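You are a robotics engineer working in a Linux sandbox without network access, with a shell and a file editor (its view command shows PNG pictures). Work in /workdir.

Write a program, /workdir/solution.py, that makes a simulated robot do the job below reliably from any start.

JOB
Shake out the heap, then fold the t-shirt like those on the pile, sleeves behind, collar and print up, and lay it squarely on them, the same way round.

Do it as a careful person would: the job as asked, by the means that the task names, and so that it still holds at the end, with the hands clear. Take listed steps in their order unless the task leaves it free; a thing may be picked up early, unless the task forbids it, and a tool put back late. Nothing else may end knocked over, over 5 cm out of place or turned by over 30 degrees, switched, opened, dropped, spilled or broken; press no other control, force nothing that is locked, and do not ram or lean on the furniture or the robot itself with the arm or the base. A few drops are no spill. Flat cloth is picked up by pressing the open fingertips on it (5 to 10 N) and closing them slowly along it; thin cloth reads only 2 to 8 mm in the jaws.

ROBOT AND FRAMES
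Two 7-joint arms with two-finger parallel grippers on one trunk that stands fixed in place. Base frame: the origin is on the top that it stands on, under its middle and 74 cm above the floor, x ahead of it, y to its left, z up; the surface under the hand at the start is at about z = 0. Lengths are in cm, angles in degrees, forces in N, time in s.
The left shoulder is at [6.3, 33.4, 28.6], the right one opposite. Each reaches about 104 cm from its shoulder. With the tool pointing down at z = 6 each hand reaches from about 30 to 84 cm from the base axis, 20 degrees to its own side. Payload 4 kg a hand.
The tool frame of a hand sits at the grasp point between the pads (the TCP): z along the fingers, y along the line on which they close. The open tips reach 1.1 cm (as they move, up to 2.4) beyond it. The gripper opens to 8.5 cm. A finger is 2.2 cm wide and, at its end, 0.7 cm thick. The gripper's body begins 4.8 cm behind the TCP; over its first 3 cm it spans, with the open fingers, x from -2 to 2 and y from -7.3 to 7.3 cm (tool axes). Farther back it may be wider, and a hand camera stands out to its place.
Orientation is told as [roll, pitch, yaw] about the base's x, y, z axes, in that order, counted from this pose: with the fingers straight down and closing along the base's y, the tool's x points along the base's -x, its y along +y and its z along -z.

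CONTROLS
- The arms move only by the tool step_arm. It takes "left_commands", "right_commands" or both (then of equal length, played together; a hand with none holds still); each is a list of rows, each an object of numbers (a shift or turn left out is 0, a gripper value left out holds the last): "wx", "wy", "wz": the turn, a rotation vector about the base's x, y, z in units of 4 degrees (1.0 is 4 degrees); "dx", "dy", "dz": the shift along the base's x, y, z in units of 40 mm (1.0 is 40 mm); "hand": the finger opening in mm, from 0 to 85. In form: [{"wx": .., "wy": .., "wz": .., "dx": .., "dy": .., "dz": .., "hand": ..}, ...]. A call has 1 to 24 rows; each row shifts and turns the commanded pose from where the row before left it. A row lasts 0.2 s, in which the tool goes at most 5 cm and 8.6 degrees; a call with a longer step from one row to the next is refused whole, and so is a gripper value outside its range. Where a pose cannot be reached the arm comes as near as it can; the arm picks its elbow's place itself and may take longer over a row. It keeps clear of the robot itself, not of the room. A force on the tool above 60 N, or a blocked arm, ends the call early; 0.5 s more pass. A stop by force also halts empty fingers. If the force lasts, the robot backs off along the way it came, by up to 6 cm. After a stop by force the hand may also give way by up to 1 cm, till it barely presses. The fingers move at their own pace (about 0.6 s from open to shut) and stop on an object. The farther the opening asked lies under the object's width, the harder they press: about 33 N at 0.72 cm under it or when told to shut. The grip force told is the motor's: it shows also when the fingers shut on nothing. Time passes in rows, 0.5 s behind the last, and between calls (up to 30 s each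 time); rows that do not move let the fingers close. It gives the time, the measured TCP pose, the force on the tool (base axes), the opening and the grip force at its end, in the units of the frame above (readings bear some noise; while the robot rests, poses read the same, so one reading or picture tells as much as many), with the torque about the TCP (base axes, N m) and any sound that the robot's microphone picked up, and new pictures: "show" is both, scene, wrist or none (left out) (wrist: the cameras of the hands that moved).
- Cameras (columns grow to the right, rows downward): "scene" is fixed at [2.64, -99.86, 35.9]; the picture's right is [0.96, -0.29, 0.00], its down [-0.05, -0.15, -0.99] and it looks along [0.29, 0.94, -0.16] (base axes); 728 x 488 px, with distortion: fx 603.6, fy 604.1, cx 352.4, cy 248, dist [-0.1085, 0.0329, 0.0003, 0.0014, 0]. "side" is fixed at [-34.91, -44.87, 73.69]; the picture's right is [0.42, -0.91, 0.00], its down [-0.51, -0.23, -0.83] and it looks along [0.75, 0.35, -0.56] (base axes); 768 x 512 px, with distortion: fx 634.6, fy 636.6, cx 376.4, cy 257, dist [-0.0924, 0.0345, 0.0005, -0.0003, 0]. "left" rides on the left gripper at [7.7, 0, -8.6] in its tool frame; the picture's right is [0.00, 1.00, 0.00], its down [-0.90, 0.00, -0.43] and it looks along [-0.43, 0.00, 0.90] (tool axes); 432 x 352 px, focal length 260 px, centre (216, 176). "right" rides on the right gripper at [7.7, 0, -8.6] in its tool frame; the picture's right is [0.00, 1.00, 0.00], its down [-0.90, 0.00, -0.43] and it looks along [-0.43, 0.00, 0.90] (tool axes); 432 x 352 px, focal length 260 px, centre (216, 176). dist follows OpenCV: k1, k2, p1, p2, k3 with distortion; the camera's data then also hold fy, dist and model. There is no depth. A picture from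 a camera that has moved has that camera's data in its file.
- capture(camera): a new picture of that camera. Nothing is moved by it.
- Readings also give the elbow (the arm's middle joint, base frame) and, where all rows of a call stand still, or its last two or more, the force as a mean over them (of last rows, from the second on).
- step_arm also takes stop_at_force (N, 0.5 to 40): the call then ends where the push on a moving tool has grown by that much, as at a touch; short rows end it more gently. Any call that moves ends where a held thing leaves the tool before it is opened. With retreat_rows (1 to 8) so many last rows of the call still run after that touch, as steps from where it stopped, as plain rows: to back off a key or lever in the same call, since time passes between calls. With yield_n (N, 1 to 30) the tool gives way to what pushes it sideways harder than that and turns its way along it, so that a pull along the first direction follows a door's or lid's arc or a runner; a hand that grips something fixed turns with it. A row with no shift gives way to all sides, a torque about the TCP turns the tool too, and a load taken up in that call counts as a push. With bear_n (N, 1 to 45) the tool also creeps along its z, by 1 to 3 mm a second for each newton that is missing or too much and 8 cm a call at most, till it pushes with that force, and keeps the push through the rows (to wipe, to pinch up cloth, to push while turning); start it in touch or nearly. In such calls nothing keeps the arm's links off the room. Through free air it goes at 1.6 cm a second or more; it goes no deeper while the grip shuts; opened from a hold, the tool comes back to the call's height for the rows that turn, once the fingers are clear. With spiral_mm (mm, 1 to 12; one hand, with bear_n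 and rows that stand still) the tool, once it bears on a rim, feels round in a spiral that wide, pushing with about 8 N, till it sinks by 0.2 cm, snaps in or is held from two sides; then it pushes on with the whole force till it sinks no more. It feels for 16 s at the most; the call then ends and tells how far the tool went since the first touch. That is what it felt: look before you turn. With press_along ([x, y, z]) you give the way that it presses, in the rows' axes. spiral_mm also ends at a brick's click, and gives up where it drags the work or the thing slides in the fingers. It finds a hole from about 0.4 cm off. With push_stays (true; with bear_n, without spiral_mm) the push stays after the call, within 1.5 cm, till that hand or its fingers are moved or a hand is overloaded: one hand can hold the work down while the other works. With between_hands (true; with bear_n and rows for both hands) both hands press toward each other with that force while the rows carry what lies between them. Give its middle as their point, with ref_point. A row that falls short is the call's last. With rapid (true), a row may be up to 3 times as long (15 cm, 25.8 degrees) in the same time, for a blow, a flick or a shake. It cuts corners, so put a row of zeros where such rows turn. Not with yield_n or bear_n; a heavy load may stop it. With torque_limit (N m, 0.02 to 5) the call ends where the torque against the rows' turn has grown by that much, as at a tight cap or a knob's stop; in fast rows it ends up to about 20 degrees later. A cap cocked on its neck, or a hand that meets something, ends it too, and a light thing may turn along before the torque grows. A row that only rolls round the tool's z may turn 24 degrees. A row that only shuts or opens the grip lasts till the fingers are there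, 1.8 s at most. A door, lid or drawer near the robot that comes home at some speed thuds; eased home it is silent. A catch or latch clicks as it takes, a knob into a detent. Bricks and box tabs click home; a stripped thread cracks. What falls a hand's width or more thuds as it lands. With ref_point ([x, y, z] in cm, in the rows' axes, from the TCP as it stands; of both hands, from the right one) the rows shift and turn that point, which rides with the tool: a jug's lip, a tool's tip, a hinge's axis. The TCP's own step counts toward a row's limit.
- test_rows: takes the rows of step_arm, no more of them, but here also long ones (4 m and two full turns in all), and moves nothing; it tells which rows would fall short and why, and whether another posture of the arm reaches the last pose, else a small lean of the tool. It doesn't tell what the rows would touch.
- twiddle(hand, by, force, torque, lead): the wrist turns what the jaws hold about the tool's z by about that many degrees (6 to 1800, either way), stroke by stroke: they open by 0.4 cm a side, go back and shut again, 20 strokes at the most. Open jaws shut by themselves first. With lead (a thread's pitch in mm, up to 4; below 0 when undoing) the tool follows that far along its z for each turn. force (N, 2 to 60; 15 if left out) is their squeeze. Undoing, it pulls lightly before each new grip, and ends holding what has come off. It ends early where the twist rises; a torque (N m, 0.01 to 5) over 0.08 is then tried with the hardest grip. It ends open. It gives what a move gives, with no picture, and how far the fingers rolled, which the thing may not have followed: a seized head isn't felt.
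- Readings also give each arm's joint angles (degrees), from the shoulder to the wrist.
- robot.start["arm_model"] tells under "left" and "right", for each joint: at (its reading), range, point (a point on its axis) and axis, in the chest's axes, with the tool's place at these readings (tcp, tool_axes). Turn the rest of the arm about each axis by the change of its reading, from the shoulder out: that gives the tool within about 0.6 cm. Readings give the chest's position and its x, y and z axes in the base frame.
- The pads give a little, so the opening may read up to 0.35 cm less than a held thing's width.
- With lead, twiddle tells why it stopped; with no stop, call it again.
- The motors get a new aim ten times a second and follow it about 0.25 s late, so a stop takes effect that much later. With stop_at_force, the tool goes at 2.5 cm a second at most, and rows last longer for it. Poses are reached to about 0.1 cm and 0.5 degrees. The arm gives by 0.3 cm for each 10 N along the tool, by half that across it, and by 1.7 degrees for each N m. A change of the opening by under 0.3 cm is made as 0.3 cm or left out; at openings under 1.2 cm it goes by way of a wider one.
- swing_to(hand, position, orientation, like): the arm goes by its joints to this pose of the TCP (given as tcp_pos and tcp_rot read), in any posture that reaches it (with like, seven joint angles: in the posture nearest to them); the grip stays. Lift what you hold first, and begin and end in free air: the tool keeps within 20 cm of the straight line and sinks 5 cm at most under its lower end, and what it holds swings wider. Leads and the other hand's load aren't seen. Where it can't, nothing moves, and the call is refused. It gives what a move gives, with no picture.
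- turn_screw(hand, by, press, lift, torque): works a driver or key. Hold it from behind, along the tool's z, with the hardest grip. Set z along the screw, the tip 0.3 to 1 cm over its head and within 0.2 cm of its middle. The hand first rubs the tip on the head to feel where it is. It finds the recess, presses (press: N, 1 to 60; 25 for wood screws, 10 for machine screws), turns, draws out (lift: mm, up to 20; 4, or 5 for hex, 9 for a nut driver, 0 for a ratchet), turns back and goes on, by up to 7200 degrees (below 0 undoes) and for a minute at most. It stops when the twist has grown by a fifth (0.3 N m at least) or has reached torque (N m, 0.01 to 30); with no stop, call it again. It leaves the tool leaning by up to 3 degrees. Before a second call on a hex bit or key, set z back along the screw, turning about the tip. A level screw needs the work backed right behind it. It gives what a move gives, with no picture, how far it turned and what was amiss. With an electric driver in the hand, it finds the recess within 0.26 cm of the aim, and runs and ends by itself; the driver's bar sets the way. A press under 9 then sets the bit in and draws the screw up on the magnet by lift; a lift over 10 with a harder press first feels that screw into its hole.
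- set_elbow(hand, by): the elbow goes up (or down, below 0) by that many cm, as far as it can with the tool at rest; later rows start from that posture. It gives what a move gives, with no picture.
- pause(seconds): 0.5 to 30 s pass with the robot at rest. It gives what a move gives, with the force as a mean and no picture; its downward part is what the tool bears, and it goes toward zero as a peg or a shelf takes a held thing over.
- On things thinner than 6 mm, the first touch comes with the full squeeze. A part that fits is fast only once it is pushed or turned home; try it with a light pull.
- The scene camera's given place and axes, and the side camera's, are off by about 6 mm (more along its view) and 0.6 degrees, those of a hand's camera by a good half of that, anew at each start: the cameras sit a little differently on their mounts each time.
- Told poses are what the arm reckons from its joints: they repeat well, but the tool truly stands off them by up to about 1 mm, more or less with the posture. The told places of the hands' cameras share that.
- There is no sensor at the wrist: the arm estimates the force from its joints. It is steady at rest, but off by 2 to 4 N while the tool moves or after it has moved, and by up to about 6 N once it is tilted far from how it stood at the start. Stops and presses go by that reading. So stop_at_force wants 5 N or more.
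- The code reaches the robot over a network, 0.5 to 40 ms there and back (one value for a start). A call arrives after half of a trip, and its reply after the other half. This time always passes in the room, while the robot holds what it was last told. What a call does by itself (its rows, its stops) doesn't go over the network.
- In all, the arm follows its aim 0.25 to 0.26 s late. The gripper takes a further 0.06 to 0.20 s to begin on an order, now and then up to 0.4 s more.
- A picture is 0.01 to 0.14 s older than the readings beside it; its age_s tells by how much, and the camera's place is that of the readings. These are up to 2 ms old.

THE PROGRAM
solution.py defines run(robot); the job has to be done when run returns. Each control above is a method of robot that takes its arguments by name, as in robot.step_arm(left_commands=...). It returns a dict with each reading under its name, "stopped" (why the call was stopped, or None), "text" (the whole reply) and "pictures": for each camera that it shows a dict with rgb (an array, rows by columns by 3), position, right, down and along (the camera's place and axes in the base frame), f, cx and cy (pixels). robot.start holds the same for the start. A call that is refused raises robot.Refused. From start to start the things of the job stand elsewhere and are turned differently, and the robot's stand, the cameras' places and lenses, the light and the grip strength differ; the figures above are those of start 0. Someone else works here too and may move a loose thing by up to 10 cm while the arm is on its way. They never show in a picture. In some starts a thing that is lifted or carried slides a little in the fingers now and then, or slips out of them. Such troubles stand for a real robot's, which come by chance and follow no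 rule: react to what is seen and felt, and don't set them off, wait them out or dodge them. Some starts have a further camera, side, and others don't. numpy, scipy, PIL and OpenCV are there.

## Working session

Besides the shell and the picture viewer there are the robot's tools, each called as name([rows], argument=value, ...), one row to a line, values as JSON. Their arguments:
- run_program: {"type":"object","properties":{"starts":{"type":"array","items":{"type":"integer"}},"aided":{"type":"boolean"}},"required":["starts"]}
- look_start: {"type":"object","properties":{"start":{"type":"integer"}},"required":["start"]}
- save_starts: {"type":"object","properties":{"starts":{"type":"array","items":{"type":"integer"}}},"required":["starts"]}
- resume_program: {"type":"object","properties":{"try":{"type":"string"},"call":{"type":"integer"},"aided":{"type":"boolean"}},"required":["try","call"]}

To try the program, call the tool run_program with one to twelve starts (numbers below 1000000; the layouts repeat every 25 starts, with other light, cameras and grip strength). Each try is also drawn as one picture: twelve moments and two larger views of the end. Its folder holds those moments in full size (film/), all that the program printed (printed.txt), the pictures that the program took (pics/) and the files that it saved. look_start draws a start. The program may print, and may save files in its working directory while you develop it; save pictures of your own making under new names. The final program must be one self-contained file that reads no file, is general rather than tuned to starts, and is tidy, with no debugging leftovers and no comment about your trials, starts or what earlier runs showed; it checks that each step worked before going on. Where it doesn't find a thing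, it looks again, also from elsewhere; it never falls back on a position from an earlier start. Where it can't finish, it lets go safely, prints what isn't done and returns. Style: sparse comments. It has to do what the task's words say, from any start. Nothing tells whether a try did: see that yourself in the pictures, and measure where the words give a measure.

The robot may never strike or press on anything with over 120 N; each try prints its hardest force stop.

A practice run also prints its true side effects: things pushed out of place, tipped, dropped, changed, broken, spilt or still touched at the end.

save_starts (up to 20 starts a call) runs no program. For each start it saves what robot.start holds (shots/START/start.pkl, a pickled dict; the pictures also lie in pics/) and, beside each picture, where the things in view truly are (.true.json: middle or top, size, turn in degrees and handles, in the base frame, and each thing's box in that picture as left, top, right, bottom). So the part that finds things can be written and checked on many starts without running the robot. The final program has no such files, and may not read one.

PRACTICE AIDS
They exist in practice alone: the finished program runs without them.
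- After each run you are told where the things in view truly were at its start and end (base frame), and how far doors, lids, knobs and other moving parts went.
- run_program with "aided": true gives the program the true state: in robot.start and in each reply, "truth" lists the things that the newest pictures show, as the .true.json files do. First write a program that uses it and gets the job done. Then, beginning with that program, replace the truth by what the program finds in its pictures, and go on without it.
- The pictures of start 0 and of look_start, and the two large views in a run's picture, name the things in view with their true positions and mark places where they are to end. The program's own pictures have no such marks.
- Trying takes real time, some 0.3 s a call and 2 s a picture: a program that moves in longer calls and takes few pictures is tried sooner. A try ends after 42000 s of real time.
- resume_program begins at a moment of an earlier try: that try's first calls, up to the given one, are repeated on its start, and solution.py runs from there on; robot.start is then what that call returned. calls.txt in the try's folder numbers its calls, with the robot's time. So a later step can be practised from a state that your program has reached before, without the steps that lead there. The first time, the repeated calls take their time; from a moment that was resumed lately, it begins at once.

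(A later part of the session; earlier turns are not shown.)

```bash
cd /workdir && wc -l src/*.py && cat src/a_core.py
```

```text
  282 src/a_core.py
  170 src/b_motion.py
  250 src/c_vision.py
  145 src/d_shape.py
  149 src/e_look.py
  129 src/f_plan.py
  102 src/f_transfer.py
   63 src/g_hands.py
  421 src/h_job.py
   80 src/z_dev.py
 1791 total
"""Shake out a t-shirt, fold it and lay it on the pile. Lengths in cm, angles in degrees, base frame."""
import contextlib
import itertools

import cv2
import numpy as np
from scipy import linalg, ndimage, optimize
from scipy.spatial import distance
from scipy.spatial.transform import Rotation

HANDS = ("left", "right")
OTHER = {"left": "right", "right": "left"}
UP = np.array([0.0, 0.0, 1.0])
DOWN_POSE = np.diag([-1.0, 1.0, -1.0])
CAMERA_AT = np.array([7.7, 0.0, -8.6])
CAMERA_AXES = np.array([[0.0, 1.0, 0.0], [-0.903, 0.0, -0.43], [-0.43, 0.0, 0.903]])  # right, down, along
CEILING = 78.5  # underside of the wall cupboard, less a margin
TABLE_SIZE = (80.0, 120.0)


class Trouble(Exception):
    """A step did not work; look again and choose anew."""


# ---------------------------------------------------------------- geometry

def unit(v):
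    v = np.asarray(v, float)
    return v / max(np.linalg.norm(v), 1e-9)


def heading(angle):
    return np.array([np.cos(np.radians(angle)), np.sin(np.radians(angle))])


def bearing(v):
    return float(np.degrees(np.arctan2(v[1], v[0])))


def wrap(angle):
    return (angle + 180.0) % 360.0 - 180.0


def across(v):
    return np.array([-v[1], v[0]])


def at(xy, z):
    return np.array([xy[0], xy[1], z], float)


def about(axis, angle):
    """Rotation matrices about axis 1 (y) or 2 (z) for an array of angles in radians."""
    i, j = ((2, 0), (0, 1))[axis - 1]
    m = np.zeros(np.shape(angle) + (3, 3))
    m[..., axis, axis] = 1
    m[..., i, i] = m[..., j, j] = np.cos(angle)
    m[..., j, i] = np.sin(angle)
    m[..., i, j] = -m[..., j, i]
    return m


def pose(xy, z, yaw, lean=(0.0, 0.0)):
    """A hand pose: the TCP, the bearing of the camera's side, and how far the hand leans toward x and y."""
    return np.array([xy[0], xy[1], z, yaw, lean[0], lean[1]], float)


def tool_axes(poses):
    poses = np.atleast_2d(poses)
    tip = np.stack([-poses[:, 5], poses[:, 4], 0 * poses[:, 4]], 1)
    return (Rotation.from_rotvec(tip, degrees=True).as_matrix()
            @ about(2, np.radians(poses[:, 3])) @ np.diag([1.0, -1.0, -1.0]))


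def poses_of(points, axes):
    back = -axes[:, :, 2]
    slope = np.hypot(back[:, 0], back[:, 1])
    lean = back[:, :2] * (np.degrees(np.arctan2(slope, back[:, 2])) / np.maximum(slope, 1e-9))[:, None]
    upright = Rotation.from_rotvec(np.c_[lean[:, 1], -lean[:, 0], 0 * slope], degrees=True).as_matrix() @ axes
    yaw = np.degrees(np.unwrap(np.arctan2(upright[:, 1, 0], upright[:, 0, 0])))
    return np.c_[points, yaw, lean]


def in_rows(ways, step=4.8, turn=8.2):
    """Cuts ways (hand -> equally many poses) into equally many steps, each short enough for a row."""
    ways = {h: np.asarray(w, float) for h, w in ways.items()}
    cost = 1e-6
    for way in ways.values():
        d = np.diff(way, axis=0)
        lean = np.linalg.norm(way[:, 4:], axis=1)
        spin = np.linalg.norm(d[:, 3:], axis=1) * (1 + np.maximum(lean[1:], lean[:-1]) / 230)
        cost = np.maximum(cost, np.maximum(np.linalg.norm(d[:, :3], axis=1) / step, spin / turn))
    knots = np.r_[0, np.cumsum(cost)]
    t = np.linspace(0, knots[-1], int(np.ceil(knots[-1])) + 1)
    return {h: np.stack([np.interp(t, knots, c) for c in w.T], 1) for h, w in ways.items()}


def from_segments(points, rods):
    """The distance of points from the nearest of some rods (end, end, radius)."""
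    flat = np.reshape(points, (-1, 3)).T.astype("f4")
    a, b, radius = (np.array(c, "f4") for c in zip(*rods))
    length = np.linalg.norm(b - a, axis=1)[:, None]
    way = (b - a) / length
    t = way @ flat - (way * a).sum(1)[:, None]
    squares = (flat * flat).sum(0) - 2 * a @ flat + (a * a).sum(1)[:, None] - t * t + (t - np.clip(t, 0, length)) ** 2
    return (np.sqrt(np.abs(squares)) - radius[:, None]).min(0).reshape(np.shape(points)[:-1])


class Frame:
    """A place and a bearing on the table; u runs along the bearing, v to its left."""

    def __init__(self, centre, angle):
        self.centre, self.angle = np.array(centre[:2], float), float(angle)
        self.u, self.v = heading(angle), heading(angle + 90)

    def world(self, uv):
        return self.centre + np.asarray(uv, float) @ np.array([self.u, self.v])

    def carry(self, poses):
        """Hand poses that are given in this frame, in the base frame."""
        leans = self.world(poses[..., 4:]) - self.centre
        return np.concatenate([self.world(poses[..., :2]), poses[..., 2:4] + [0, self.angle], leans], -1)

    def local(self, xy):
        return (np.asarray(xy, float)[..., :2] - self.centre) @ np.array([self.u, self.v]).T


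class Table(Frame):
    """u points at the wall; the origin is the far left corner."""

    def from_wall(self, points):
        return -self.local(points)[..., 0]

    def inside(self, points):
        uv = self.local(points)
        return np.minimum(-uv, uv + TABLE_SIZE).min(-1)


# ---------------------------------------------------------------- the arms

class Arm:
    """Elbow-up kinematics of one arm and a model of its bulk as balls."""

    HAND = np.array([[0, 0, -31, 5], [0, 0, -25, 4.6], [0, 0, -19, 4.2], [0, 0, -14, 4.2], [0, 0, -9, 4.2],
                     [7.7, 0, -9, 2.2], [5.5, 2.6, -14, 2.6], [5.5, -2.6, -14, 2.6], [-5, 0, -9, 2.2],
                     [0, 4.6, -6, 2.4], [0, -4.6, -6, 2.4], [0, 1.5, -1, 1.6], [0, -1.5, -1, 1.6]], float)
    UPPER, FORE = np.array([0.3, 0.55, 0.8, 1.0]), np.array([0.25, 0.5, 0.75])
    RADII = np.r_[5.5, 5.5, 6, 6.5, 5.5, 5, 4.6, HAND[:, 3]]
    LIMITS = np.array([[-170, -120, 5, -170, -114, -168], [170, 120, 143.5, 170, 114, 168]], float)

    def __init__(self, start, hand):
        model = start["arm_model"][hand]
        points = np.array(model["point"]) + start["chest position"]
        self.model, self.points = model, np.vstack([points, np.add(model["tcp"], start["chest position"])])
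        self.shoulder = at(points[0], points[1][2])
        self.upper = np.linalg.norm(points[3] - points[1])
        self.fore = np.linalg.norm(points[5] - points[3])
        self.tool = np.linalg.norm(np.array(model["tcp"]) - model["point"][5])

    def joints(self, poses):
        """Swing, shoulder, elbow and the three wrist angles, with the axes of the tool."""
        poses = np.atleast_2d(poses)
        axes = tool_axes(poses)
        v = poses[:, :3] - self.tool * axes[:, :, 2] - self.shoulder
        inward = -0.6 * np.sign(self.shoulder[1])
        swing = (np.arctan2(v[:, 1], v[:, 0]) - inward + np.pi) % (2 * np.pi) + inward - np.pi
        bend = ((v ** 2).sum(1) - self.upper ** 2 - self.fore ** 2) / (2 * self.upper * self.fore)
        elbow = np.arccos(np.clip(bend, -1, 1))
        lift = (np.arctan2(np.hypot(v[:, 0], v[:, 1]), v[:, 2])
                - np.arctan2(self.fore * np.sin(elbow), self.upper + self.fore * np.cos(elbow)))
        m = np.swapaxes(about(2, swing) @ about(1, lift + elbow), 1, 2) @ axes * [-1, -1, 1]
        s = np.where(m[:, 0, 2] < 0, -1, 1)
        wrist = (np.arctan2(s * m[:, 1, 2], s * m[:, 0, 2]), s * np.arccos(np.clip(m[:, 2, 2], -1, 1)),
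                 np.arctan2(s * m[:, 2, 1], -s * m[:, 2, 0]))
        return np.degrees(np.stack([swing, lift, elbow, *wrist], 1)), axes

    @staticmethod
    def jump(q):
        """The largest step in a sequence of joint angles; a nearly straight wrist need not follow its own."""
        jumps, bend = np.abs(np.diff(q, axis=0)), np.abs(q[:, 4])
        jumps[np.minimum(bend[1:], bend[:-1]) < 10, 3:] = 0
        return jumps.max(initial=0)

    def poses(self, q):
        q = np.radians(q)
        upper = about(2, q[:, 0]) @ about(1, q[:, 1])
        fore = upper @ about(1, q[:, 2])
        axes = fore @ about(2, q[:, 3]) @ about(1, q[:, 4]) @ about(2, q[:, 5]) * [-1, -1, 1]
        tcp = self.shoulder + self.upper * upper[:, :, 2] + self.fore * fore[:, :, 2] + self.tool * axes[:, :, 2]
        return poses_of(tcp, axes)

    def chain(self, readings):
        """The places of the seven joints and the TCP, the joints' axes and the tool's axes at these readings."""
        axes = np.array(self.model["axis"])
        turns = Rotation.from_rotvec(axes * np.subtract(readings, self.model["at"])[:, None], degrees=True).as_matrix()
        turns = np.array(list(itertools.accumulate(turns, np.matmul)))
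        links = np.einsum("nij,nj->ni", turns, np.diff(self.points, axis=0))
        return (np.cumsum(np.vstack([self.points[0], links]), 0), np.einsum("nij,nj->ni", turns, axes),
                turns[-1] @ np.transpose(self.model["tool_axes"]))

    def elbows(self, readings, way):
        """Where the elbow will really be along a way: the arm follows it with the least turning of its joints."""
        q, elbows = np.array(readings, float), []
        for target, target_axes in zip(way[:, :3], tool_axes(way)):
            for _ in range(3):
                points, axes, tool = self.chain(q)
                rates = np.c_[np.cross(axes, points[-1] - points[:-1]) / 100, axes]
                error = np.r_[(target - points[-1]) / 100, Rotation.from_matrix(target_axes @ tool.T).as_rotvec()]
                q += np.degrees(rates @ np.linalg.solve(rates.T @ rates + 1e-4 * np.eye(6), error))
            elbows.append(points[3])
        return np.array(elbows)

    def body(self, poses):
        """The balls' centres and the joints' slack, counted so that it compares with a clearance in cm."""
        poses = np.atleast_2d(poses)
        q, axes = self.joints(poses)
        r = np.radians(q)
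        elbow = self.shoulder + self.upper * (about(2, r[:, 0]) @ about(1, r[:, 1]))[:, :, 2]
        hand = poses[:, None, :3] + np.swapaxes(axes @ self.HAND[:, :3].T, 1, 2)
        upper = self.shoulder + self.UPPER[:, None] * (elbow - self.shoulder)[:, None]
        fore = elbow[:, None] + self.FORE[:, None] * (hand[:, 0] - elbow)[:, None]
        slack = np.minimum(q - self.LIMITS[0], self.LIMITS[1] - q) * 0.6
        stretch = self.upper + self.fore - 1.0 - np.linalg.norm(hand[:, 0] - self.shoulder, axis=1)
        return np.concatenate([upper, fore, hand], 1), np.c_[slack, stretch], q


class Room:
    """Knows how much room the arms have."""

    FIXED = [((0, 0, 11), (-15.5, 0, 72), 2.0), ((-15.5, 0, 72), (-15.5, 0, 110), 3.0),
             ((-8, 0, 10.5), (5, 0, 10.5), 3.0), ((0, 0, 0), (0, 0, 4), 4.8)]
    GAP, ELBOW_GAP = 2.5, 8.5

    def __init__(self, start, table):
        self.arms = {h: Arm(start, h) for h in HANDS}
        self.bases = {h: (at(arm.shoulder, 0), arm.shoulder, 6.0) for h, arm in self.arms.items()}
        self.table, self.pile = table, None

    def gaps(self, hand, poses):
        """The room that each ball and joint has to spare, without regard to the other arm; also the balls and joints."""
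        balls, slack, q = self.arms[hand].body(poses)
        radii, z, uv = Arm.RADII, balls[..., 2], self.table.local(balls.reshape(-1, 3)).reshape(len(balls), -1, 2)
        gaps = np.minimum(-uv[..., 0], from_segments(balls, self.FIXED + [self.bases[OTHER[hand]]]))
        gaps[:, 8:] = np.minimum(gaps[:, 8:], from_segments(balls[:, 8:], [self.bases[hand]]))
        gaps = np.minimum(gaps - self.GAP, uv[..., 1] + TABLE_SIZE[1] + 5) - radii
        gaps = np.minimum(gaps, 3 * np.minimum(CEILING - radii - z, z - np.where(radii > 2, radii + 0.5, -99)))
        return np.c_[gaps, slack], balls, q

    def alone(self, hand, poses):
        """The least of the gaps at each pose; also the balls and joints."""
        gaps, balls, q = self.gaps(hand, poses)
        return gaps.min(1), balls, q

    def around(self, points):
        """How far points are from the wall, the mast and the arms' bases."""
        return np.minimum(self.table.from_wall(points), from_segments(points, self.FIXED + list(self.bases.values())))

    def passage(self, *ends):
        """The middle of a way; if an end lies behind the mast, the gap between the mast and the right arm."""
        behind = any(x < 0 and y > -30 for x, y in ends)
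        return self.arms["right"].shoulder[:2] / 2 if behind else np.mean(ends, 0)

    def apart(self, a, b):
        """The room between each set of balls of one arm and each of the other."""
        gaps = distance.cdist(np.swapaxes(a, 0, 1).reshape(-1, 3), np.swapaxes(b, 0, 1).reshape(-1, 3))
        gaps = (gaps.reshape(len(Arm.RADII), -1) - Arm.RADII[:, None]).min(0).reshape(len(a), -1, len(b))
        return (gaps - Arm.RADII[:, None]).min(1) - self.GAP

    def spare(self, ways):
        """The least room along ways (hand -> poses, or one pose for a hand at rest)."""
        least, balls = 99.0, []
        for hand, way in ways.items():
            room, b, q = self.alone(hand, way)
            balls.append(b)
            if len(room) > 1:
                least = min(least, room.min())
            if Arm.jump(q) > 45:
                return -50.0
        if len(balls) == 2:
            gaps = self.apart(*balls)
            least = min(least, (gaps if 1 in gaps.shape else gaps.diagonal()).min())
        return least
```

```bash
cd /workdir && cat src/b_motion.py
```

```text
class Rig:
    """Moves the arms and keeps their newest readings."""

    def __init__(self, robot, room):
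        self.robot, self.room, self.state = robot, room, robot.start
        self.random = np.random.default_rng(0)

    def now(self, hand):
        axes = Rotation.from_euler("xyz", self.state[hand + "_tcp_rot"], degrees=True).as_matrix() @ DOWN_POSE
        return poses_of(np.array([self.state[hand + "_tcp_pos"]]), axes[None])[0]

    def width(self, hand):
        return self.state[hand + "_width"]

    def holds(self, hand):
        return 0.06 < self.width(hand) < 4.5 and self.state[hand + "_finger_force"] > 3

    def picture(self, camera):
        return self.robot.capture(camera=camera)["pictures"][camera]

    def settle(self):
        self.state = self.robot.pause(seconds=0.5)

    def play(self, rows, **options):
        """Gives why the rows were stopped, or None."""
        self.state = self.robot.step_arm(**{h + "_commands": r for h, r in rows.items()}, **options)
        return self.state["stopped"]

    @staticmethod
    def rows(way, opening=None):
        axes = tool_axes(way)
        turns = Rotation.from_matrix(axes[1:] @ np.swapaxes(axes[:-1], 1, 2)).as_rotvec(degrees=True)
        steps = np.c_[np.diff(way[:, :3], axis=0), turns] / 4
        rows = [dict(zip(("dx", "dy", "dz", "wx", "wy", "wz"), map(float, s))) for s in steps]
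        if opening is not None:
            rows[0]["hand"] = opening
        return rows

    def from_here(self, hand, way):
        way = np.atleast_2d(np.array(way, float))
        here = self.now(hand)
        here[3] = way[0, 3] + wrap(here[3] - way[0, 3])
        return np.vstack([here, way])

    def safe_rows(self, hand, way):
        """For how many rows of a way the elbow keeps off the wall."""
        gaps = self.room.table.from_wall(self.room.arms[hand].elbows(self.state[hand + "_joint angles"], way))
        return np.argmax(np.r_[(gaps[1:] < Room.ELBOW_GAP) & (np.diff(gaps) < -0.1), True])

    def follow(self, ways, step=4.8, opening=None):
        """Leads the hands along their ways together, also on past a slip, and checks that they got there."""
        ways = in_rows({h: self.from_here(h, w) for h, w in ways.items()}, step)
        done, count = 0, len(next(iter(ways.values()))) - 1
        while done < count:
            size = int(np.ceil((count - done) / np.ceil((count - done) / 24)))
            for hand, way in ways.items():
                if not self.safe_rows(hand, way[done:done + 2]):
                    self.state = self.robot.set_elbow(hand=hand, by=20)
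                size = max(self.safe_rows(hand, way[done:done + size + 1]), 1)
            part = {h: w[done:done + size + 1] for h, w in ways.items()}
            stopped = self.play({h: self.rows(w, opening) for h, w in part.items()})
            if stopped:
                self.settle()
                if "left the tool" not in stopped:
                    raise Trouble(stopped)
                done += sum(np.linalg.norm(w[:, :3] - self.now(h)[:3], axis=1) for h, w in part.items()).argmin()
                return self.follow({h: w[min(done + 1, count):] for h, w in ways.items()}, step, opening)
            done += size
        for hand, way in ways.items():
            if np.linalg.norm(self.now(hand)[:3] - way[-1, :3]) > 1.5:
                raise Trouble(f"the {hand} hand fell short")

    def can_follow(self, ways):
        """Asks the robot whether it would get along these ways."""
        reply = self.robot.test_rows(**{h + "_commands": self.rows(self.from_here(h, w)) for h, w in ways.items()})
        return not any("fall short" in key for key in reply)

    def route(self, hand, start, goal, other, floor=16.0):
        """A free way for one hand while the other rests, or None. Knots in joint space are bent till it is free."""
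        room, arm = self.room, self.room.arms[hand]
        resting = room.alone(OTHER[hand], other)[1]

        def gaps(way):
            spare, balls, q = room.alone(hand, way)
            return np.minimum(spare, room.apart(balls, resting)[:, 0]), q

        ends = gaps(np.array([start, goal]))[0]
        if ends[1] < -1.8:
            return None
        need = min(0.0, ends.min() - 0.4)
        raised = [p + [0, 0, max(floor - p[2], 0), 0, 0, 0] for p in (start, goal)]
        for i, p in enumerate((start, goal)):
            if gaps(raised[i][None])[0][0] < need:
                raised[i] = p
        first, last = arm.joints(np.array(raised))[0]
        lowest = min(floor, raised[0][2], raised[1][2]) - 2

        def judge(vias):
            knots = np.vstack([first, vias, last])
            middle = arm.poses(np.vstack([np.linspace(a, b, 10) for a, b in zip(knots, knots[1:])]))
            way = np.vstack([start, middle, goal])
            way[:, 3] = np.unwrap(way[:, 3], period=360)
            way = in_rows({hand: way})[hand]
            gap, q = gaps(way)
            least = min(gap.min(), middle[:, 2].min() - lowest, 45 - Arm.jump(q))
            return 20 * min(least - need, 0) - (np.maximum(2 - gap, 0) ** 1.5).sum() - 0.3 * len(way), least, way, vias

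        best = judge(np.linspace(first, last, 5)[1:-1])
        for attempt in range(400):
            if best[1] > (min(1.5, ends.min() - 0.1) if attempt < 80 else need):
                break
            bend = np.outer(self.random.choice([0, 0.5, 1], 3), self.random.normal(size=6) * (self.random.random(6) < 0.5))
            vias = best[3] + bend * [25, 15, 20, 10, 15, 40] * self.random.choice([0.3, 1])
            best = max(best, judge(np.clip(vias, Arm.LIMITS[0] + 2, Arm.LIMITS[1] - 2)), key=lambda c: c[0])
        return best[2] if best[1] >= need else None

    def travel(self, goals, opening=None):
        """Takes empty hands to their goals, one after the other."""
        for detour in (False, True):
            for order in itertools.permutations(goals):
                legs = [(h, self.rest(h)) for h in HANDS] * detour + [(h, goals[h]) for h in order]
                for legs in (legs, legs[1::-1] + legs[2:])[:1 + detour]:
                    place, ways = {h: self.now(h) for h in HANDS}, []
                    for hand, goal in legs:
                        ways.append(self.route(hand, place[hand], goal, place[OTHER[hand]]))
                        place[hand] = goal
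                        if ways[-1] is None:
                            break
                    else:
                        for (hand, _), way in zip(legs, ways):
                            self.follow({hand: way[1:]}, opening=opening)
                            self.raise_elbow(hand)
                        return
        raise Trouble("no free way for the arms")

    def raise_elbow(self, hand):
        """Brings the elbow back into the upright plane that the plans count on."""
        arm, readings = self.room.arms[hand], self.state[hand + "_joint angles"]
        balls, _, (q,) = arm.body(self.now(hand))
        off, roll = np.linalg.norm(balls[0, 3] - self.state[hand + "_elbow"]), abs(readings[2])
        side = 1 if hand == "left" else -1
        like = [float(a) for a in (-side * q[0], q[1], 0, q[2], side * q[3], q[4], side * q[5])]
        gap = self.room.table.from_wall([arm.chain(r)[0][3] for r in np.linspace(readings, like, 8)[1:-1]]).min()
        if gap > Room.ELBOW_GAP - 1 and (roll > 60 or (roll > 35 and abs(q[1]) > 12) or off > 8):
            try:
                self.state = self.robot.swing_to(
                    hand=hand, position=self.state[hand + "_tcp_pos"], orientation=self.state[hand + "_tcp_rot"], like=like)
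            except self.robot.Refused:
                pass
        elif off > 4:
            self.state = self.robot.set_elbow(hand=hand, by=15)

    def rest(self, hand, avoid=None):
        """A pose beside the working place, clear of the wall and of the other arm's way."""
        base = self.room.arms[hand].shoulder[:2]
        bearings = np.arange(45, -100, -7) * (1 if hand == "left" else -1)
        poses = np.array([pose(base + 27 * heading(a), z, a) for a in bearings for z in (30, 38)])
        room, balls, _ = self.room.alone(hand, poses)
        if avoid is not None:
            room = np.minimum(room, self.room.apart(balls, self.room.alone(OTHER[hand], avoid)[1]).min(1) - 1)
        return poses[np.argmax(room >= min(2.0, room.max()))]

    def bring(self, ways, opening):
        """Takes the hands to the beginnings of their ways; a hand that has none goes aside."""
        goals = {h: np.atleast_2d(w)[0] for h, w in ways.items()}
        for hand in set(HANDS) - set(ways):
            goals[hand] = self.rest(hand, np.atleast_2d(ways[OTHER[hand]]))
        self.travel({h: g for h, g in goals.items() if h in ways or np.linalg.norm(self.now(h)[:3] - g[:3]) > 2}, opening)
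```

```bash
cd /workdir && cat src/c_vision.py src/d_shape.py
```

```text
# ---------------------------------------------------------------- pictures

def rays(pic, points):
    d = np.asarray(points, float) - pic["position"]
    depth = d @ pic["along"]
    near = np.maximum(depth, 1e-3)
    return d @ pic["right"] / near, d @ pic["down"] / near, depth


def project(pic, points):
    x, y, depth = rays(pic, points)
    r2 = x * x + y * y
    hidden = (depth < 1) | (r2 > 1.5)
    if "dist" in pic:
        k1, k2, p1, p2, k3 = pic["dist"]
        gain = 1 + k1 * r2 + k2 * r2 ** 2 + k3 * r2 ** 3
        x, y = (x * gain + 2 * p1 * x * y + p2 * (r2 + 2 * x * x),
                y * gain + p1 * (r2 + 2 * y * y) + 2 * p2 * x * y)
    u, v = pic["cx"] + pic["f"] * x, pic["cy"] + pic.get("fy", pic["f"]) * y
    return np.where(hidden, -9, u).astype("f4"), np.where(hidden, -9, v).astype("f4")


def sample(pic, image, points):
    """The image's values at a grid of points; NaN where they are out of view."""
    u, v = project(pic, points)
    return cv2.remap(image, u, v, cv2.INTER_LINEAR, borderMode=cv2.BORDER_CONSTANT, borderValue=[np.nan] * 4)


def logs(rgb, blur=0.7):
    return np.log(cv2.GaussianBlur(rgb.astype("f4"), (0, 0), blur) + 6)


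def tealness(lg):
    return np.minimum(lg[..., 1], lg[..., 2] + 0.12) - lg[..., 0] - 1.5 * np.maximum(lg[..., 2] - lg[..., 1] - 0.15, 0)


def yellowness(lg):
    return (lg[..., 0] + lg[..., 1]) / 2 - lg[..., 2]


def behind_fingers(x, y):
    return ((y > 0.1 + np.clip(np.abs(x) - 0.5, 0, 0.2)) & (np.abs(x) > 0.29)) | (y > 0.52)


def blocked(pic, room, poses, own=None):
    """Where the robot itself is in the picture."""
    height, width = pic["rgb"].shape[:2]
    mask = np.zeros((height, width), "u1")
    rods = Room.FIXED + list(room.bases.values())
    balls = [(c, r) for a, b, r in rods for c in np.linspace(a, b, int(np.linalg.norm(np.subtract(a, b)) / r) + 2)]
    for hand, p in poses.items():
        body = list(zip(room.arms[hand].body(p)[0][0], Arm.RADII + 1.0))
        balls += body[:3] if hand == own else body
    for centre, radius in balls:
        depth = rays(pic, centre)[2]
        u, v = project(pic, centre)
        if depth > radius and u != -9:
            reach = np.linalg.norm(centre - pic["position"])
            cv2.circle(mask, (int(u), int(v)), int(pic["f"] * radius * reach / depth ** 2), 1, -1)
    if own:
        y, x = (np.mgrid[:height, :width] - np.array([pic["cy"], pic["cx"]])[:, None, None]) / pic["f"]
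        bright = pic["rgb"].max(-1)
        dark = ndimage.binary_opening(bright < 0.62 * np.median(bright), iterations=2, border_value=1)
        mask |= ndimage.binary_dilation(dark & behind_fingers(x * 1.1, y + 0.06), iterations=7)
    return mask > 0


def find_table(pics):
    """Fits the table's outline: it is grey, and the wall and the floor around it are warmer in colour."""
    images = []
    for pic in pics:
        lg = logs(pic["rgb"], 0.9)
        lg[(tealness(lg) > 0.15) | (lg.max(-1) < np.log(40))] = np.nan
        images.append(lg[..., 0] - lg[..., 2] + 0.25 * lg[..., 1])
        images.append(lg[..., 0] - lg[..., 2])

    def steps(angle, wall, side, lengthwise, far):
        frame = Frame((0, 0), angle)
        grid = np.stack(np.meshgrid(wall, side, indexing="ij"), -1)
        points = np.dstack([frame.world(grid), np.zeros(grid.shape[:2])])
        total = 0
        for pic, image in zip(pics, images[(0 if far else 1)::2]):
            seen = sample(pic, image, points)
            seen = seen if lengthwise else seen.T
            total = total + np.nan_to_num(np.clip(seen[2:] - seen[:-2], -0.15, 0.15))
        return np.pad(total, ((1, 1), (0, 0)))

    grid = np.arange(-130.0, 130.5)
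    depth, length = (int(s) for s in TABLE_SIZE)
    best = (-np.inf,)
    for angle in np.arange(-75, 76, 1.5):
        ends = np.cumsum(ndimage.maximum_filter1d(steps(angle, grid, grid, True, False), 1, 0), 1)
        sides = np.cumsum(steps(angle, grid, grid, False, False), 1)
        u, v = np.meshgrid(np.arange(150, 130 + depth), np.arange(135, 125 + length), indexing="ij")
        edges = [ends[u, v] - ends[u, v - length], ends[u - depth, v - length] - ends[u - depth, v],
                 sides[v, u] - sides[v, u - depth], sides[v - length, u - depth] - sides[v - length, u]]
        score = sum(ndimage.uniform_filter(np.sign(e) * np.abs(e) ** 0.8, 3) for e in edges)
        i = np.unravel_index(score.argmax(), score.shape)
        best = max(best, (score[i], angle, grid[u[i]], grid[v[i]]))
    _, rough, wall, side = best
    offsets = wall + np.arange(-6, 6, 0.4)
    fits = []
    for angle in rough + np.arange(-2.5, 2.6, 0.5):
        score = steps(angle, offsets, side - np.arange(2, length - 2), True, True).sum(1)
        fits.append((score.max(), angle, offsets[score.argmax()]))
    _, angle, wall = max(fits)
    return Table(Frame((0, 0), angle).world([wall, side]), angle)


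class View:
    """A picture with its colours set against the table's grey: where cloth is, and where the print."""

    def __init__(self, pic, room, poses, own=None):
        self.pic = pic
        hidden = blocked(pic, room, poses, own)
        lg = logs(pic["rgb"], 0.5)
        grid = np.stack(np.meshgrid(*(-np.arange(3, s - 2, 1.5) for s in TABLE_SIZE)), -1)
        grey = sample(pic, np.where((hidden | (tealness(lg) > 0.15))[..., None], np.nan, lg),
                      np.dstack([room.table.world(grid), np.zeros(grid.shape[:2])])).reshape(-1, 3)
        grey = grey[np.isfinite(grey[:, 0])]
        if len(grey) > 40:
            lg = lg - np.median(grey - grey.mean(1, keepdims=True), axis=0).astype("f4")
        teal = tealness(lg)
        level = np.median(teal[teal > 0.3]) if (teal > 0.3).sum() > 50 else 0.6
        teal = np.clip(teal / np.clip(0.75 * level, 0.35, 0.6), 0, 1)
        lit = lg.max(-1) > np.log(26)
        sun = self.print_in(lg, teal > 0.5)
        whole = ndimage.binary_closing((teal > 0.5) | sun, iterations=4)
        holes = ndimage.binary_fill_holes(whole) & ~whole & ndimage.binary_dilation(sun, iterations=25)
        rim = (whole | holes) & ndimage.binary_dilation(sun | holes, iterations=7)
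        self.layers = np.dstack([np.maximum(teal * lit, rim), sun, lg[..., 1]]).astype("f4")
        self.layers[hidden & (self.layers[..., 0] < 0.7)] = np.nan

    @staticmethod
    def print_in(lg, teal):
        """The warm patches that lie in teal; strong yellow may also lie at its edge."""
        labels, count = ndimage.label((lg[..., 0] - lg[..., 2] > 0.35) & (lg[..., 0] > np.log(45)))
        index = np.arange(count + 1)
        ring = np.where(ndimage.maximum_filter(labels, 7) > 0, 0, ndimage.maximum_filter(labels, 11))
        share = np.bincount(ring.ravel(), teal.ravel(), count + 1) / (np.bincount(ring.ravel(), None, count + 1) + 1)
        yellow = ndimage.mean((yellowness(lg) > 0.9) & (lg[..., 0] - lg[..., 1] < 0.35), labels, index)
        within = (index > 0) & (share > 0.62)
        beside = np.isin(index, labels[ndimage.binary_dilation(within[labels], iterations=6)])
        return (within | ((index > 0) & (yellow > 0.25) & (beside | (share > 0.2))))[labels]


class Chart:
    """What the views agree on, seen from above at the height z."""

    CELL = 0.25

    def __init__(self, views, table, z=0.4):
        self.table, self.views, self.z = table, views, z
        grid = np.stack(np.meshgrid(*(-np.arange(-4, s + 4, self.CELL) for s in TABLE_SIZE), indexing="ij"), -1)
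        self.xy = table.world(grid)
        points = np.dstack([self.xy, np.full(grid.shape[:2], z)])
        self.layers = np.array([sample(v.pic, v.layers, points) for v in views])
        known = np.isfinite(self.layers[..., 0])
        self.count = known.sum(0)
        self.on_table = table.inside(self.xy) > 0
        cloth = np.where(known, self.layers[..., 0], 1).min(0) > 0.5
        self.cloth = ndimage.binary_opening(cloth & (self.count > 0), iterations=1)
        self.sun = np.nan_to_num(self.layers[..., 1]).max(0) > 0.5

    def cells(self, xy):
        return (4 - self.table.local(xy)) / self.CELL

    def place(self, cells):
        return self.table.world(4 - np.asarray(cells, float) * self.CELL)

    def read(self, image, xy):
        cells = self.cells(xy)
        return ndimage.map_coordinates(image.astype("f4"), np.moveaxis(cells, -1, 0), order=1, mode="nearest")

    def blobs(self, mask, least):
        """The connected parts of at least so many square cm, largest first."""
        labels, count = ndimage.label(mask)
        areas = np.bincount(labels.ravel())[1:] * self.CELL ** 2
        return [labels == i + 1 for i in np.argsort(-areas) if areas[i] >= least]

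    def behind(self, pile):
        """Where the pile stands, or hides the table from one of the views."""
        eyes = [np.array(view.pic["position"]) for view in self.views]
        places = [self.xy] + [self.xy + (e[:2] - self.xy) * (pile.top - self.z) / (e[2] - self.z) for e in eyes]
        return np.min([pile.distance(xy) for xy in places], 0) < -1.5

    def middle(self, mask):
        return self.xy[mask].mean(0)

    def area(self, mask):
        return mask.sum() * self.CELL ** 2


class Pile(Frame):
    """The top shirt of the pile; u points at its collar."""

    def __init__(self, centre, angle, length, width, top):
        super().__init__(centre, angle)
        self.length, self.width, self.top = length, width, top

    def distance(self, xy):
        """How far points are outside the pile and its board."""
        out = np.abs(self.local(xy)) - [self.length / 2 + 3, self.width / 2 + 3]
        return np.linalg.norm(np.maximum(out, 0), axis=-1) + np.minimum(out.max(-1), 0)


def box_of(points, rough):
    """The rectangle that fits the points, with its u within 30 degrees of the rough bearing."""
    fits = []
    for angle in rough + np.arange(-30, 30, 0.5):
        uv = Frame((0, 0), angle).local(points)
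        low, high = np.percentile(uv, [1.5, 98.5], axis=0)
        fits.append((np.prod(high - low), angle))
    frame = Frame((0, 0), min(fits)[1])
    low, high = np.percentile(frame.local(points), [0.3, 99.7], axis=0)
    return Frame(frame.world((low + high) / 2), frame.angle), high - low


def locate_sun(views, table, near):
    """Where the middle of the print is, from two or more views, or None."""
    lines = []
    for view in views:
        chart = Chart([view], table, 4.0)
        suns = chart.blobs(ndimage.binary_opening(chart.sun & chart.cloth, iterations=5), 8)
        suns = [m for m in map(chart.middle, suns) if np.linalg.norm(m - near) < 16]
        if suns:
            lines.append((np.array(view.pic["position"]), unit(at(suns[0], 4.0) - view.pic["position"])))
    if len(lines) < 2:
        return None
    flat = [np.eye(3) - np.outer(d, d) for _, d in lines]
    return np.linalg.lstsq(sum(flat), sum(f @ p for f, (p, _) in zip(flat, lines)), rcond=None)[0]


def read_pile(views, table, near):
    """Measures a folded shirt with its print up, or gives None."""
    sun = locate_sun(views, table, near)
    if sun is None:
        return None
    chart = Chart(views, table, sun[2] - 0.4)
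    tops = [b for b in chart.blobs(ndimage.binary_fill_holes(chart.cloth), 200) if chart.read(b, sun[None])[0] > 0.5]
    if not tops:
        return None
    top = ndimage.binary_opening(tops[0], iterations=4)
    box, (length, width) = box_of(chart.xy[top], bearing(chart.middle(top) - sun[:2]))
    if not (15 < width < 26 and 18 < length < 30 and chart.area(top) > 0.8 * length * width):
        return None
    # The box misses the rounded sides and the points of the collar.
    return Pile(box.world([0.45, 0]), box.angle, length + 1.1, width + 0.8, sun[2] + 0.5)


# ---------------------------------------------------------------- the shirt's outline

HALF_LENGTH, HALF_WIDTH = 21.7, 16.0
ARMPIT, SHOULDER, NECK = (4.1, 16.0), (18.1, 13.5), (21.7, 5.2)
PATTERN = [(-HALF_LENGTH, HALF_WIDTH), ARMPIT, (4.1, 21.0), (10.5, 24.5), SHOULDER, NECK, (19.8, 0.0)]


def mirrored(points):
    points = np.array(points, float)
    return np.vstack([points, points[::-1] * [1, -1]])


def along(points, step=1.0):
    points = np.array(points, float)
    knots = np.r_[0, np.cumsum(np.linalg.norm(np.diff(points, axis=0), axis=1))]
    t = np.linspace(0, knots[-1], int(knots[-1] / step) + 2)
    return np.stack([np.interp(t, knots, c) for c in points.T], 1)


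class Shape:
    """A patch of cloth on a chart. Its outline runs counter-clockwise in steps of half a cm."""

    def __init__(self, chart, mask):
        self.chart, self.mask = chart, ndimage.binary_fill_holes(mask)
        self.centre, self.area = chart.middle(self.mask), chart.area(self.mask)
        self.sun = chart.sun & self.mask
        depth = ndimage.distance_transform_edt(self.mask) - ndimage.distance_transform_edt(~self.mask)
        self.depth = ndimage.gaussian_filter((depth - 0.5 * np.sign(depth)) * chart.CELL, 1.0).astype("f4")
        rim = max(cv2.findContours(self.mask.astype("u1"), cv2.RETR_EXTERNAL, cv2.CHAIN_APPROX_NONE)[0], key=len)
        rim = ndimage.gaussian_filter1d(chart.place(rim[:, 0, ::-1]), 1.5, axis=0, mode="wrap")
        rim = rim if cv2.contourArea(rim.astype("f4"), True) > 0 else rim[::-1]
        self.outline = along(np.vstack([rim, rim[0]]), 0.5)[:-1]

    def inside(self, xy):
        """How far points lie inside the outline."""
        return self.chart.read(self.depth, np.atleast_2d(xy))

    def inset(self, point, direction, depth):
        """The place that lies so deep inside the edge which is met on going from the point in that direction."""
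        line = point + np.arange(-5, 8, 0.1)[:, None] * direction
        within = self.inside(line) > 0
        edges = np.flatnonzero(within[:-1] & ~within[1:])
        if not len(edges):
            raise Trouble("the cloth has no edge where one is expected")
        return line[edges[np.abs(edges - 50).argmin()]] + (0.05 - depth) * direction

    def has_moved(self, view, pile):
        """Whether a close view shows table where cloth was, or cloth where none was."""
        chart, eye = Chart([view], self.chart.table, self.chart.z), view.pic["position"]
        near = (np.linalg.norm(chart.xy - eye[:2], axis=-1) < 17) & (chart.count > 0) & ~chart.behind(pile)
        near &= rays(view.pic, np.dstack([chart.xy, np.zeros(near.shape)]))[1] < 0.06  # above the fingers
        xy = chart.xy[near & chart.cloth]
        deepest = np.max([self.inside(xy + (eye[:2] - xy) * z / eye[2]) for z in (0, 2, 4, 6, 9)], 0)
        return chart.area(near & ~chart.cloth & (self.depth > 2.2)) > 8 or chart.area(deepest < -2.2) > 15

    def corners(self, least=40):
        """The places along the outline where it turns outward, and by how much."""
        z = self.outline @ [1, 1j]
        turn = np.degrees(np.angle((np.roll(z, -7) - z) / (z - np.roll(z, 7))))
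        peaks = np.flatnonzero((turn >= ndimage.maximum_filter1d(turn, 9, mode="wrap")) & (turn > least))
        return peaks, turn

    def stitching(self, edge):
        """How plainly a dark seam runs inside a stretch of the outline."""
        inward = across(unit(edge[-1] - edge[0]))
        points = edge[:, None] + np.arange(0.25, 3.5, 0.125)[:, None] * inward
        best = 0.0
        for layer in self.chart.layers:
            shade = self.chart.read(layer[..., 2], points)
            dips = np.minimum(shade[:, :-10], shade[:, 10:]) - shade[:, 5:-5]
            dips = dips[np.isfinite(dips).all(1)]
            if len(dips) > len(edge) / 3:
                dips = ndimage.maximum_filter1d(ndimage.uniform_filter1d(dips, 7, axis=0), 3, axis=1)
                best = max(best, np.percentile(dips, 30, axis=0).max())
        return best

    def hems(self):
        """Edges that may be the hem, the likeliest first: a cost, a frame whose u points inward, the width."""
        peaks, turn = self.corners()
        found = []
        for i, j in itertools.permutations(peaks, 2):
            edge = np.roll(self.outline, -i, axis=0)[:(j - i) % len(self.outline) + 1]
            width = np.linalg.norm(edge[-1] - edge[0])
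            if not (25 < width < 35 and len(edge) < 2.5 * width):
                continue
            frame = Frame((edge[0] + edge[-1]) / 2, bearing(edge[-1] - edge[0]) + 90)
            bow = np.abs(frame.local(edge)[:, 0]).max()
            cost = (abs(width - 31) / 2 + bow / 2 + (abs(turn[i] - 75) + abs(turn[j] - 75)) / 60
                    + 2.5 * max(0, 1 - self.stitching(edge[4:-4]) / 0.04))
            found.append((cost, frame, width))
        return sorted(found, key=lambda f: f[0])

    def tip(self, index, depth=2.3):
        """A place to pinch just inside a corner."""
        corner = self.outline[index]
        near = self.chart.xy[self.mask]
        return corner + depth * unit(near[np.linalg.norm(near - corner, axis=1) < 4].mean(0) - corner)

    def fit(self, frame, points):
        """Moves the frame till the points (u, v) lie on the outline."""
        def placed(x):
            return Frame(frame.world(x[:2]), frame.angle + 3 * x[2])

        def off(x):
            return self.inside(placed(x).world(points)).astype(float)

        def slopes(x):
            return np.stack([(off(x + d) - off(x - d)) / 0.2 for d in 0.1 * np.eye(3)], 1)

        x = np.zeros(3)
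        for scale in (2.0, 0.4):
            x = optimize.least_squares(off, x, slopes, loss="cauchy", f_scale=scale, max_nfev=25).x
        return placed(x)

    def beyond(self, frame, polygon):
        """How far the cloth sticks out of a polygon (u, v)."""
        polygon = np.array(polygon, "f4")
        return max(-cv2.pointPolygonTest(polygon, (float(u), float(v)), True) for u, v in frame.local(self.outline))


class Spread:
    """How well an outline agrees with a flat shirt that has the given sides (1, -1) folded in to half a width."""

    def __init__(self, shape, guess, folded, half):
        edges, tops, limits, self.folded = [], [], [], folded
        for side in (1, -1):
            if side in folded:
                edge, top = [(-18, half - 1.2), (17, half)], [(20.3, half - 1)]
                limit = [(-HALF_LENGTH, half), (0, half), (7, half + 6), (14, half + 6), (20, half)]
            else:
                edge, top, limit = [(-18, HALF_WIDTH), (1, HALF_WIDTH)], [SHOULDER], PATTERN[:-2]
            edges.append(along(edge) * [1, side])
            tops.append(along(top + PATTERN[-2:], 0.5) * [1, side])
            limits.append((np.array(limit + PATTERN[-2:]) * [1, side])[::side])
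        self.frame = shape.fit(guess, np.vstack(edges + tops))
        self.sides = {s: shape.inside(self.frame.world(e)) for s, e in zip((1, -1), edges)}
        top = shape.inside(self.frame.world(np.vstack(tops)))
        self.hem = shape.inside(self.frame.world(along([(-HALF_LENGTH, 2 - half), (-HALF_LENGTH, half - 2)])))
        self.beyond = shape.beyond(self.frame, np.vstack(limits))
        off = np.concatenate([*self.sides.values(), top])
        self.misfit, self.missing = np.minimum(np.abs(off), 2.5).mean(), -off.min()
        self.good = (self.misfit < 0.65 + 0.15 * len(folded) and self.missing < 2.0 + 0.6 * len(folded)
                     and self.beyond < 2.5 and self.hem.min() > -3.5)
```

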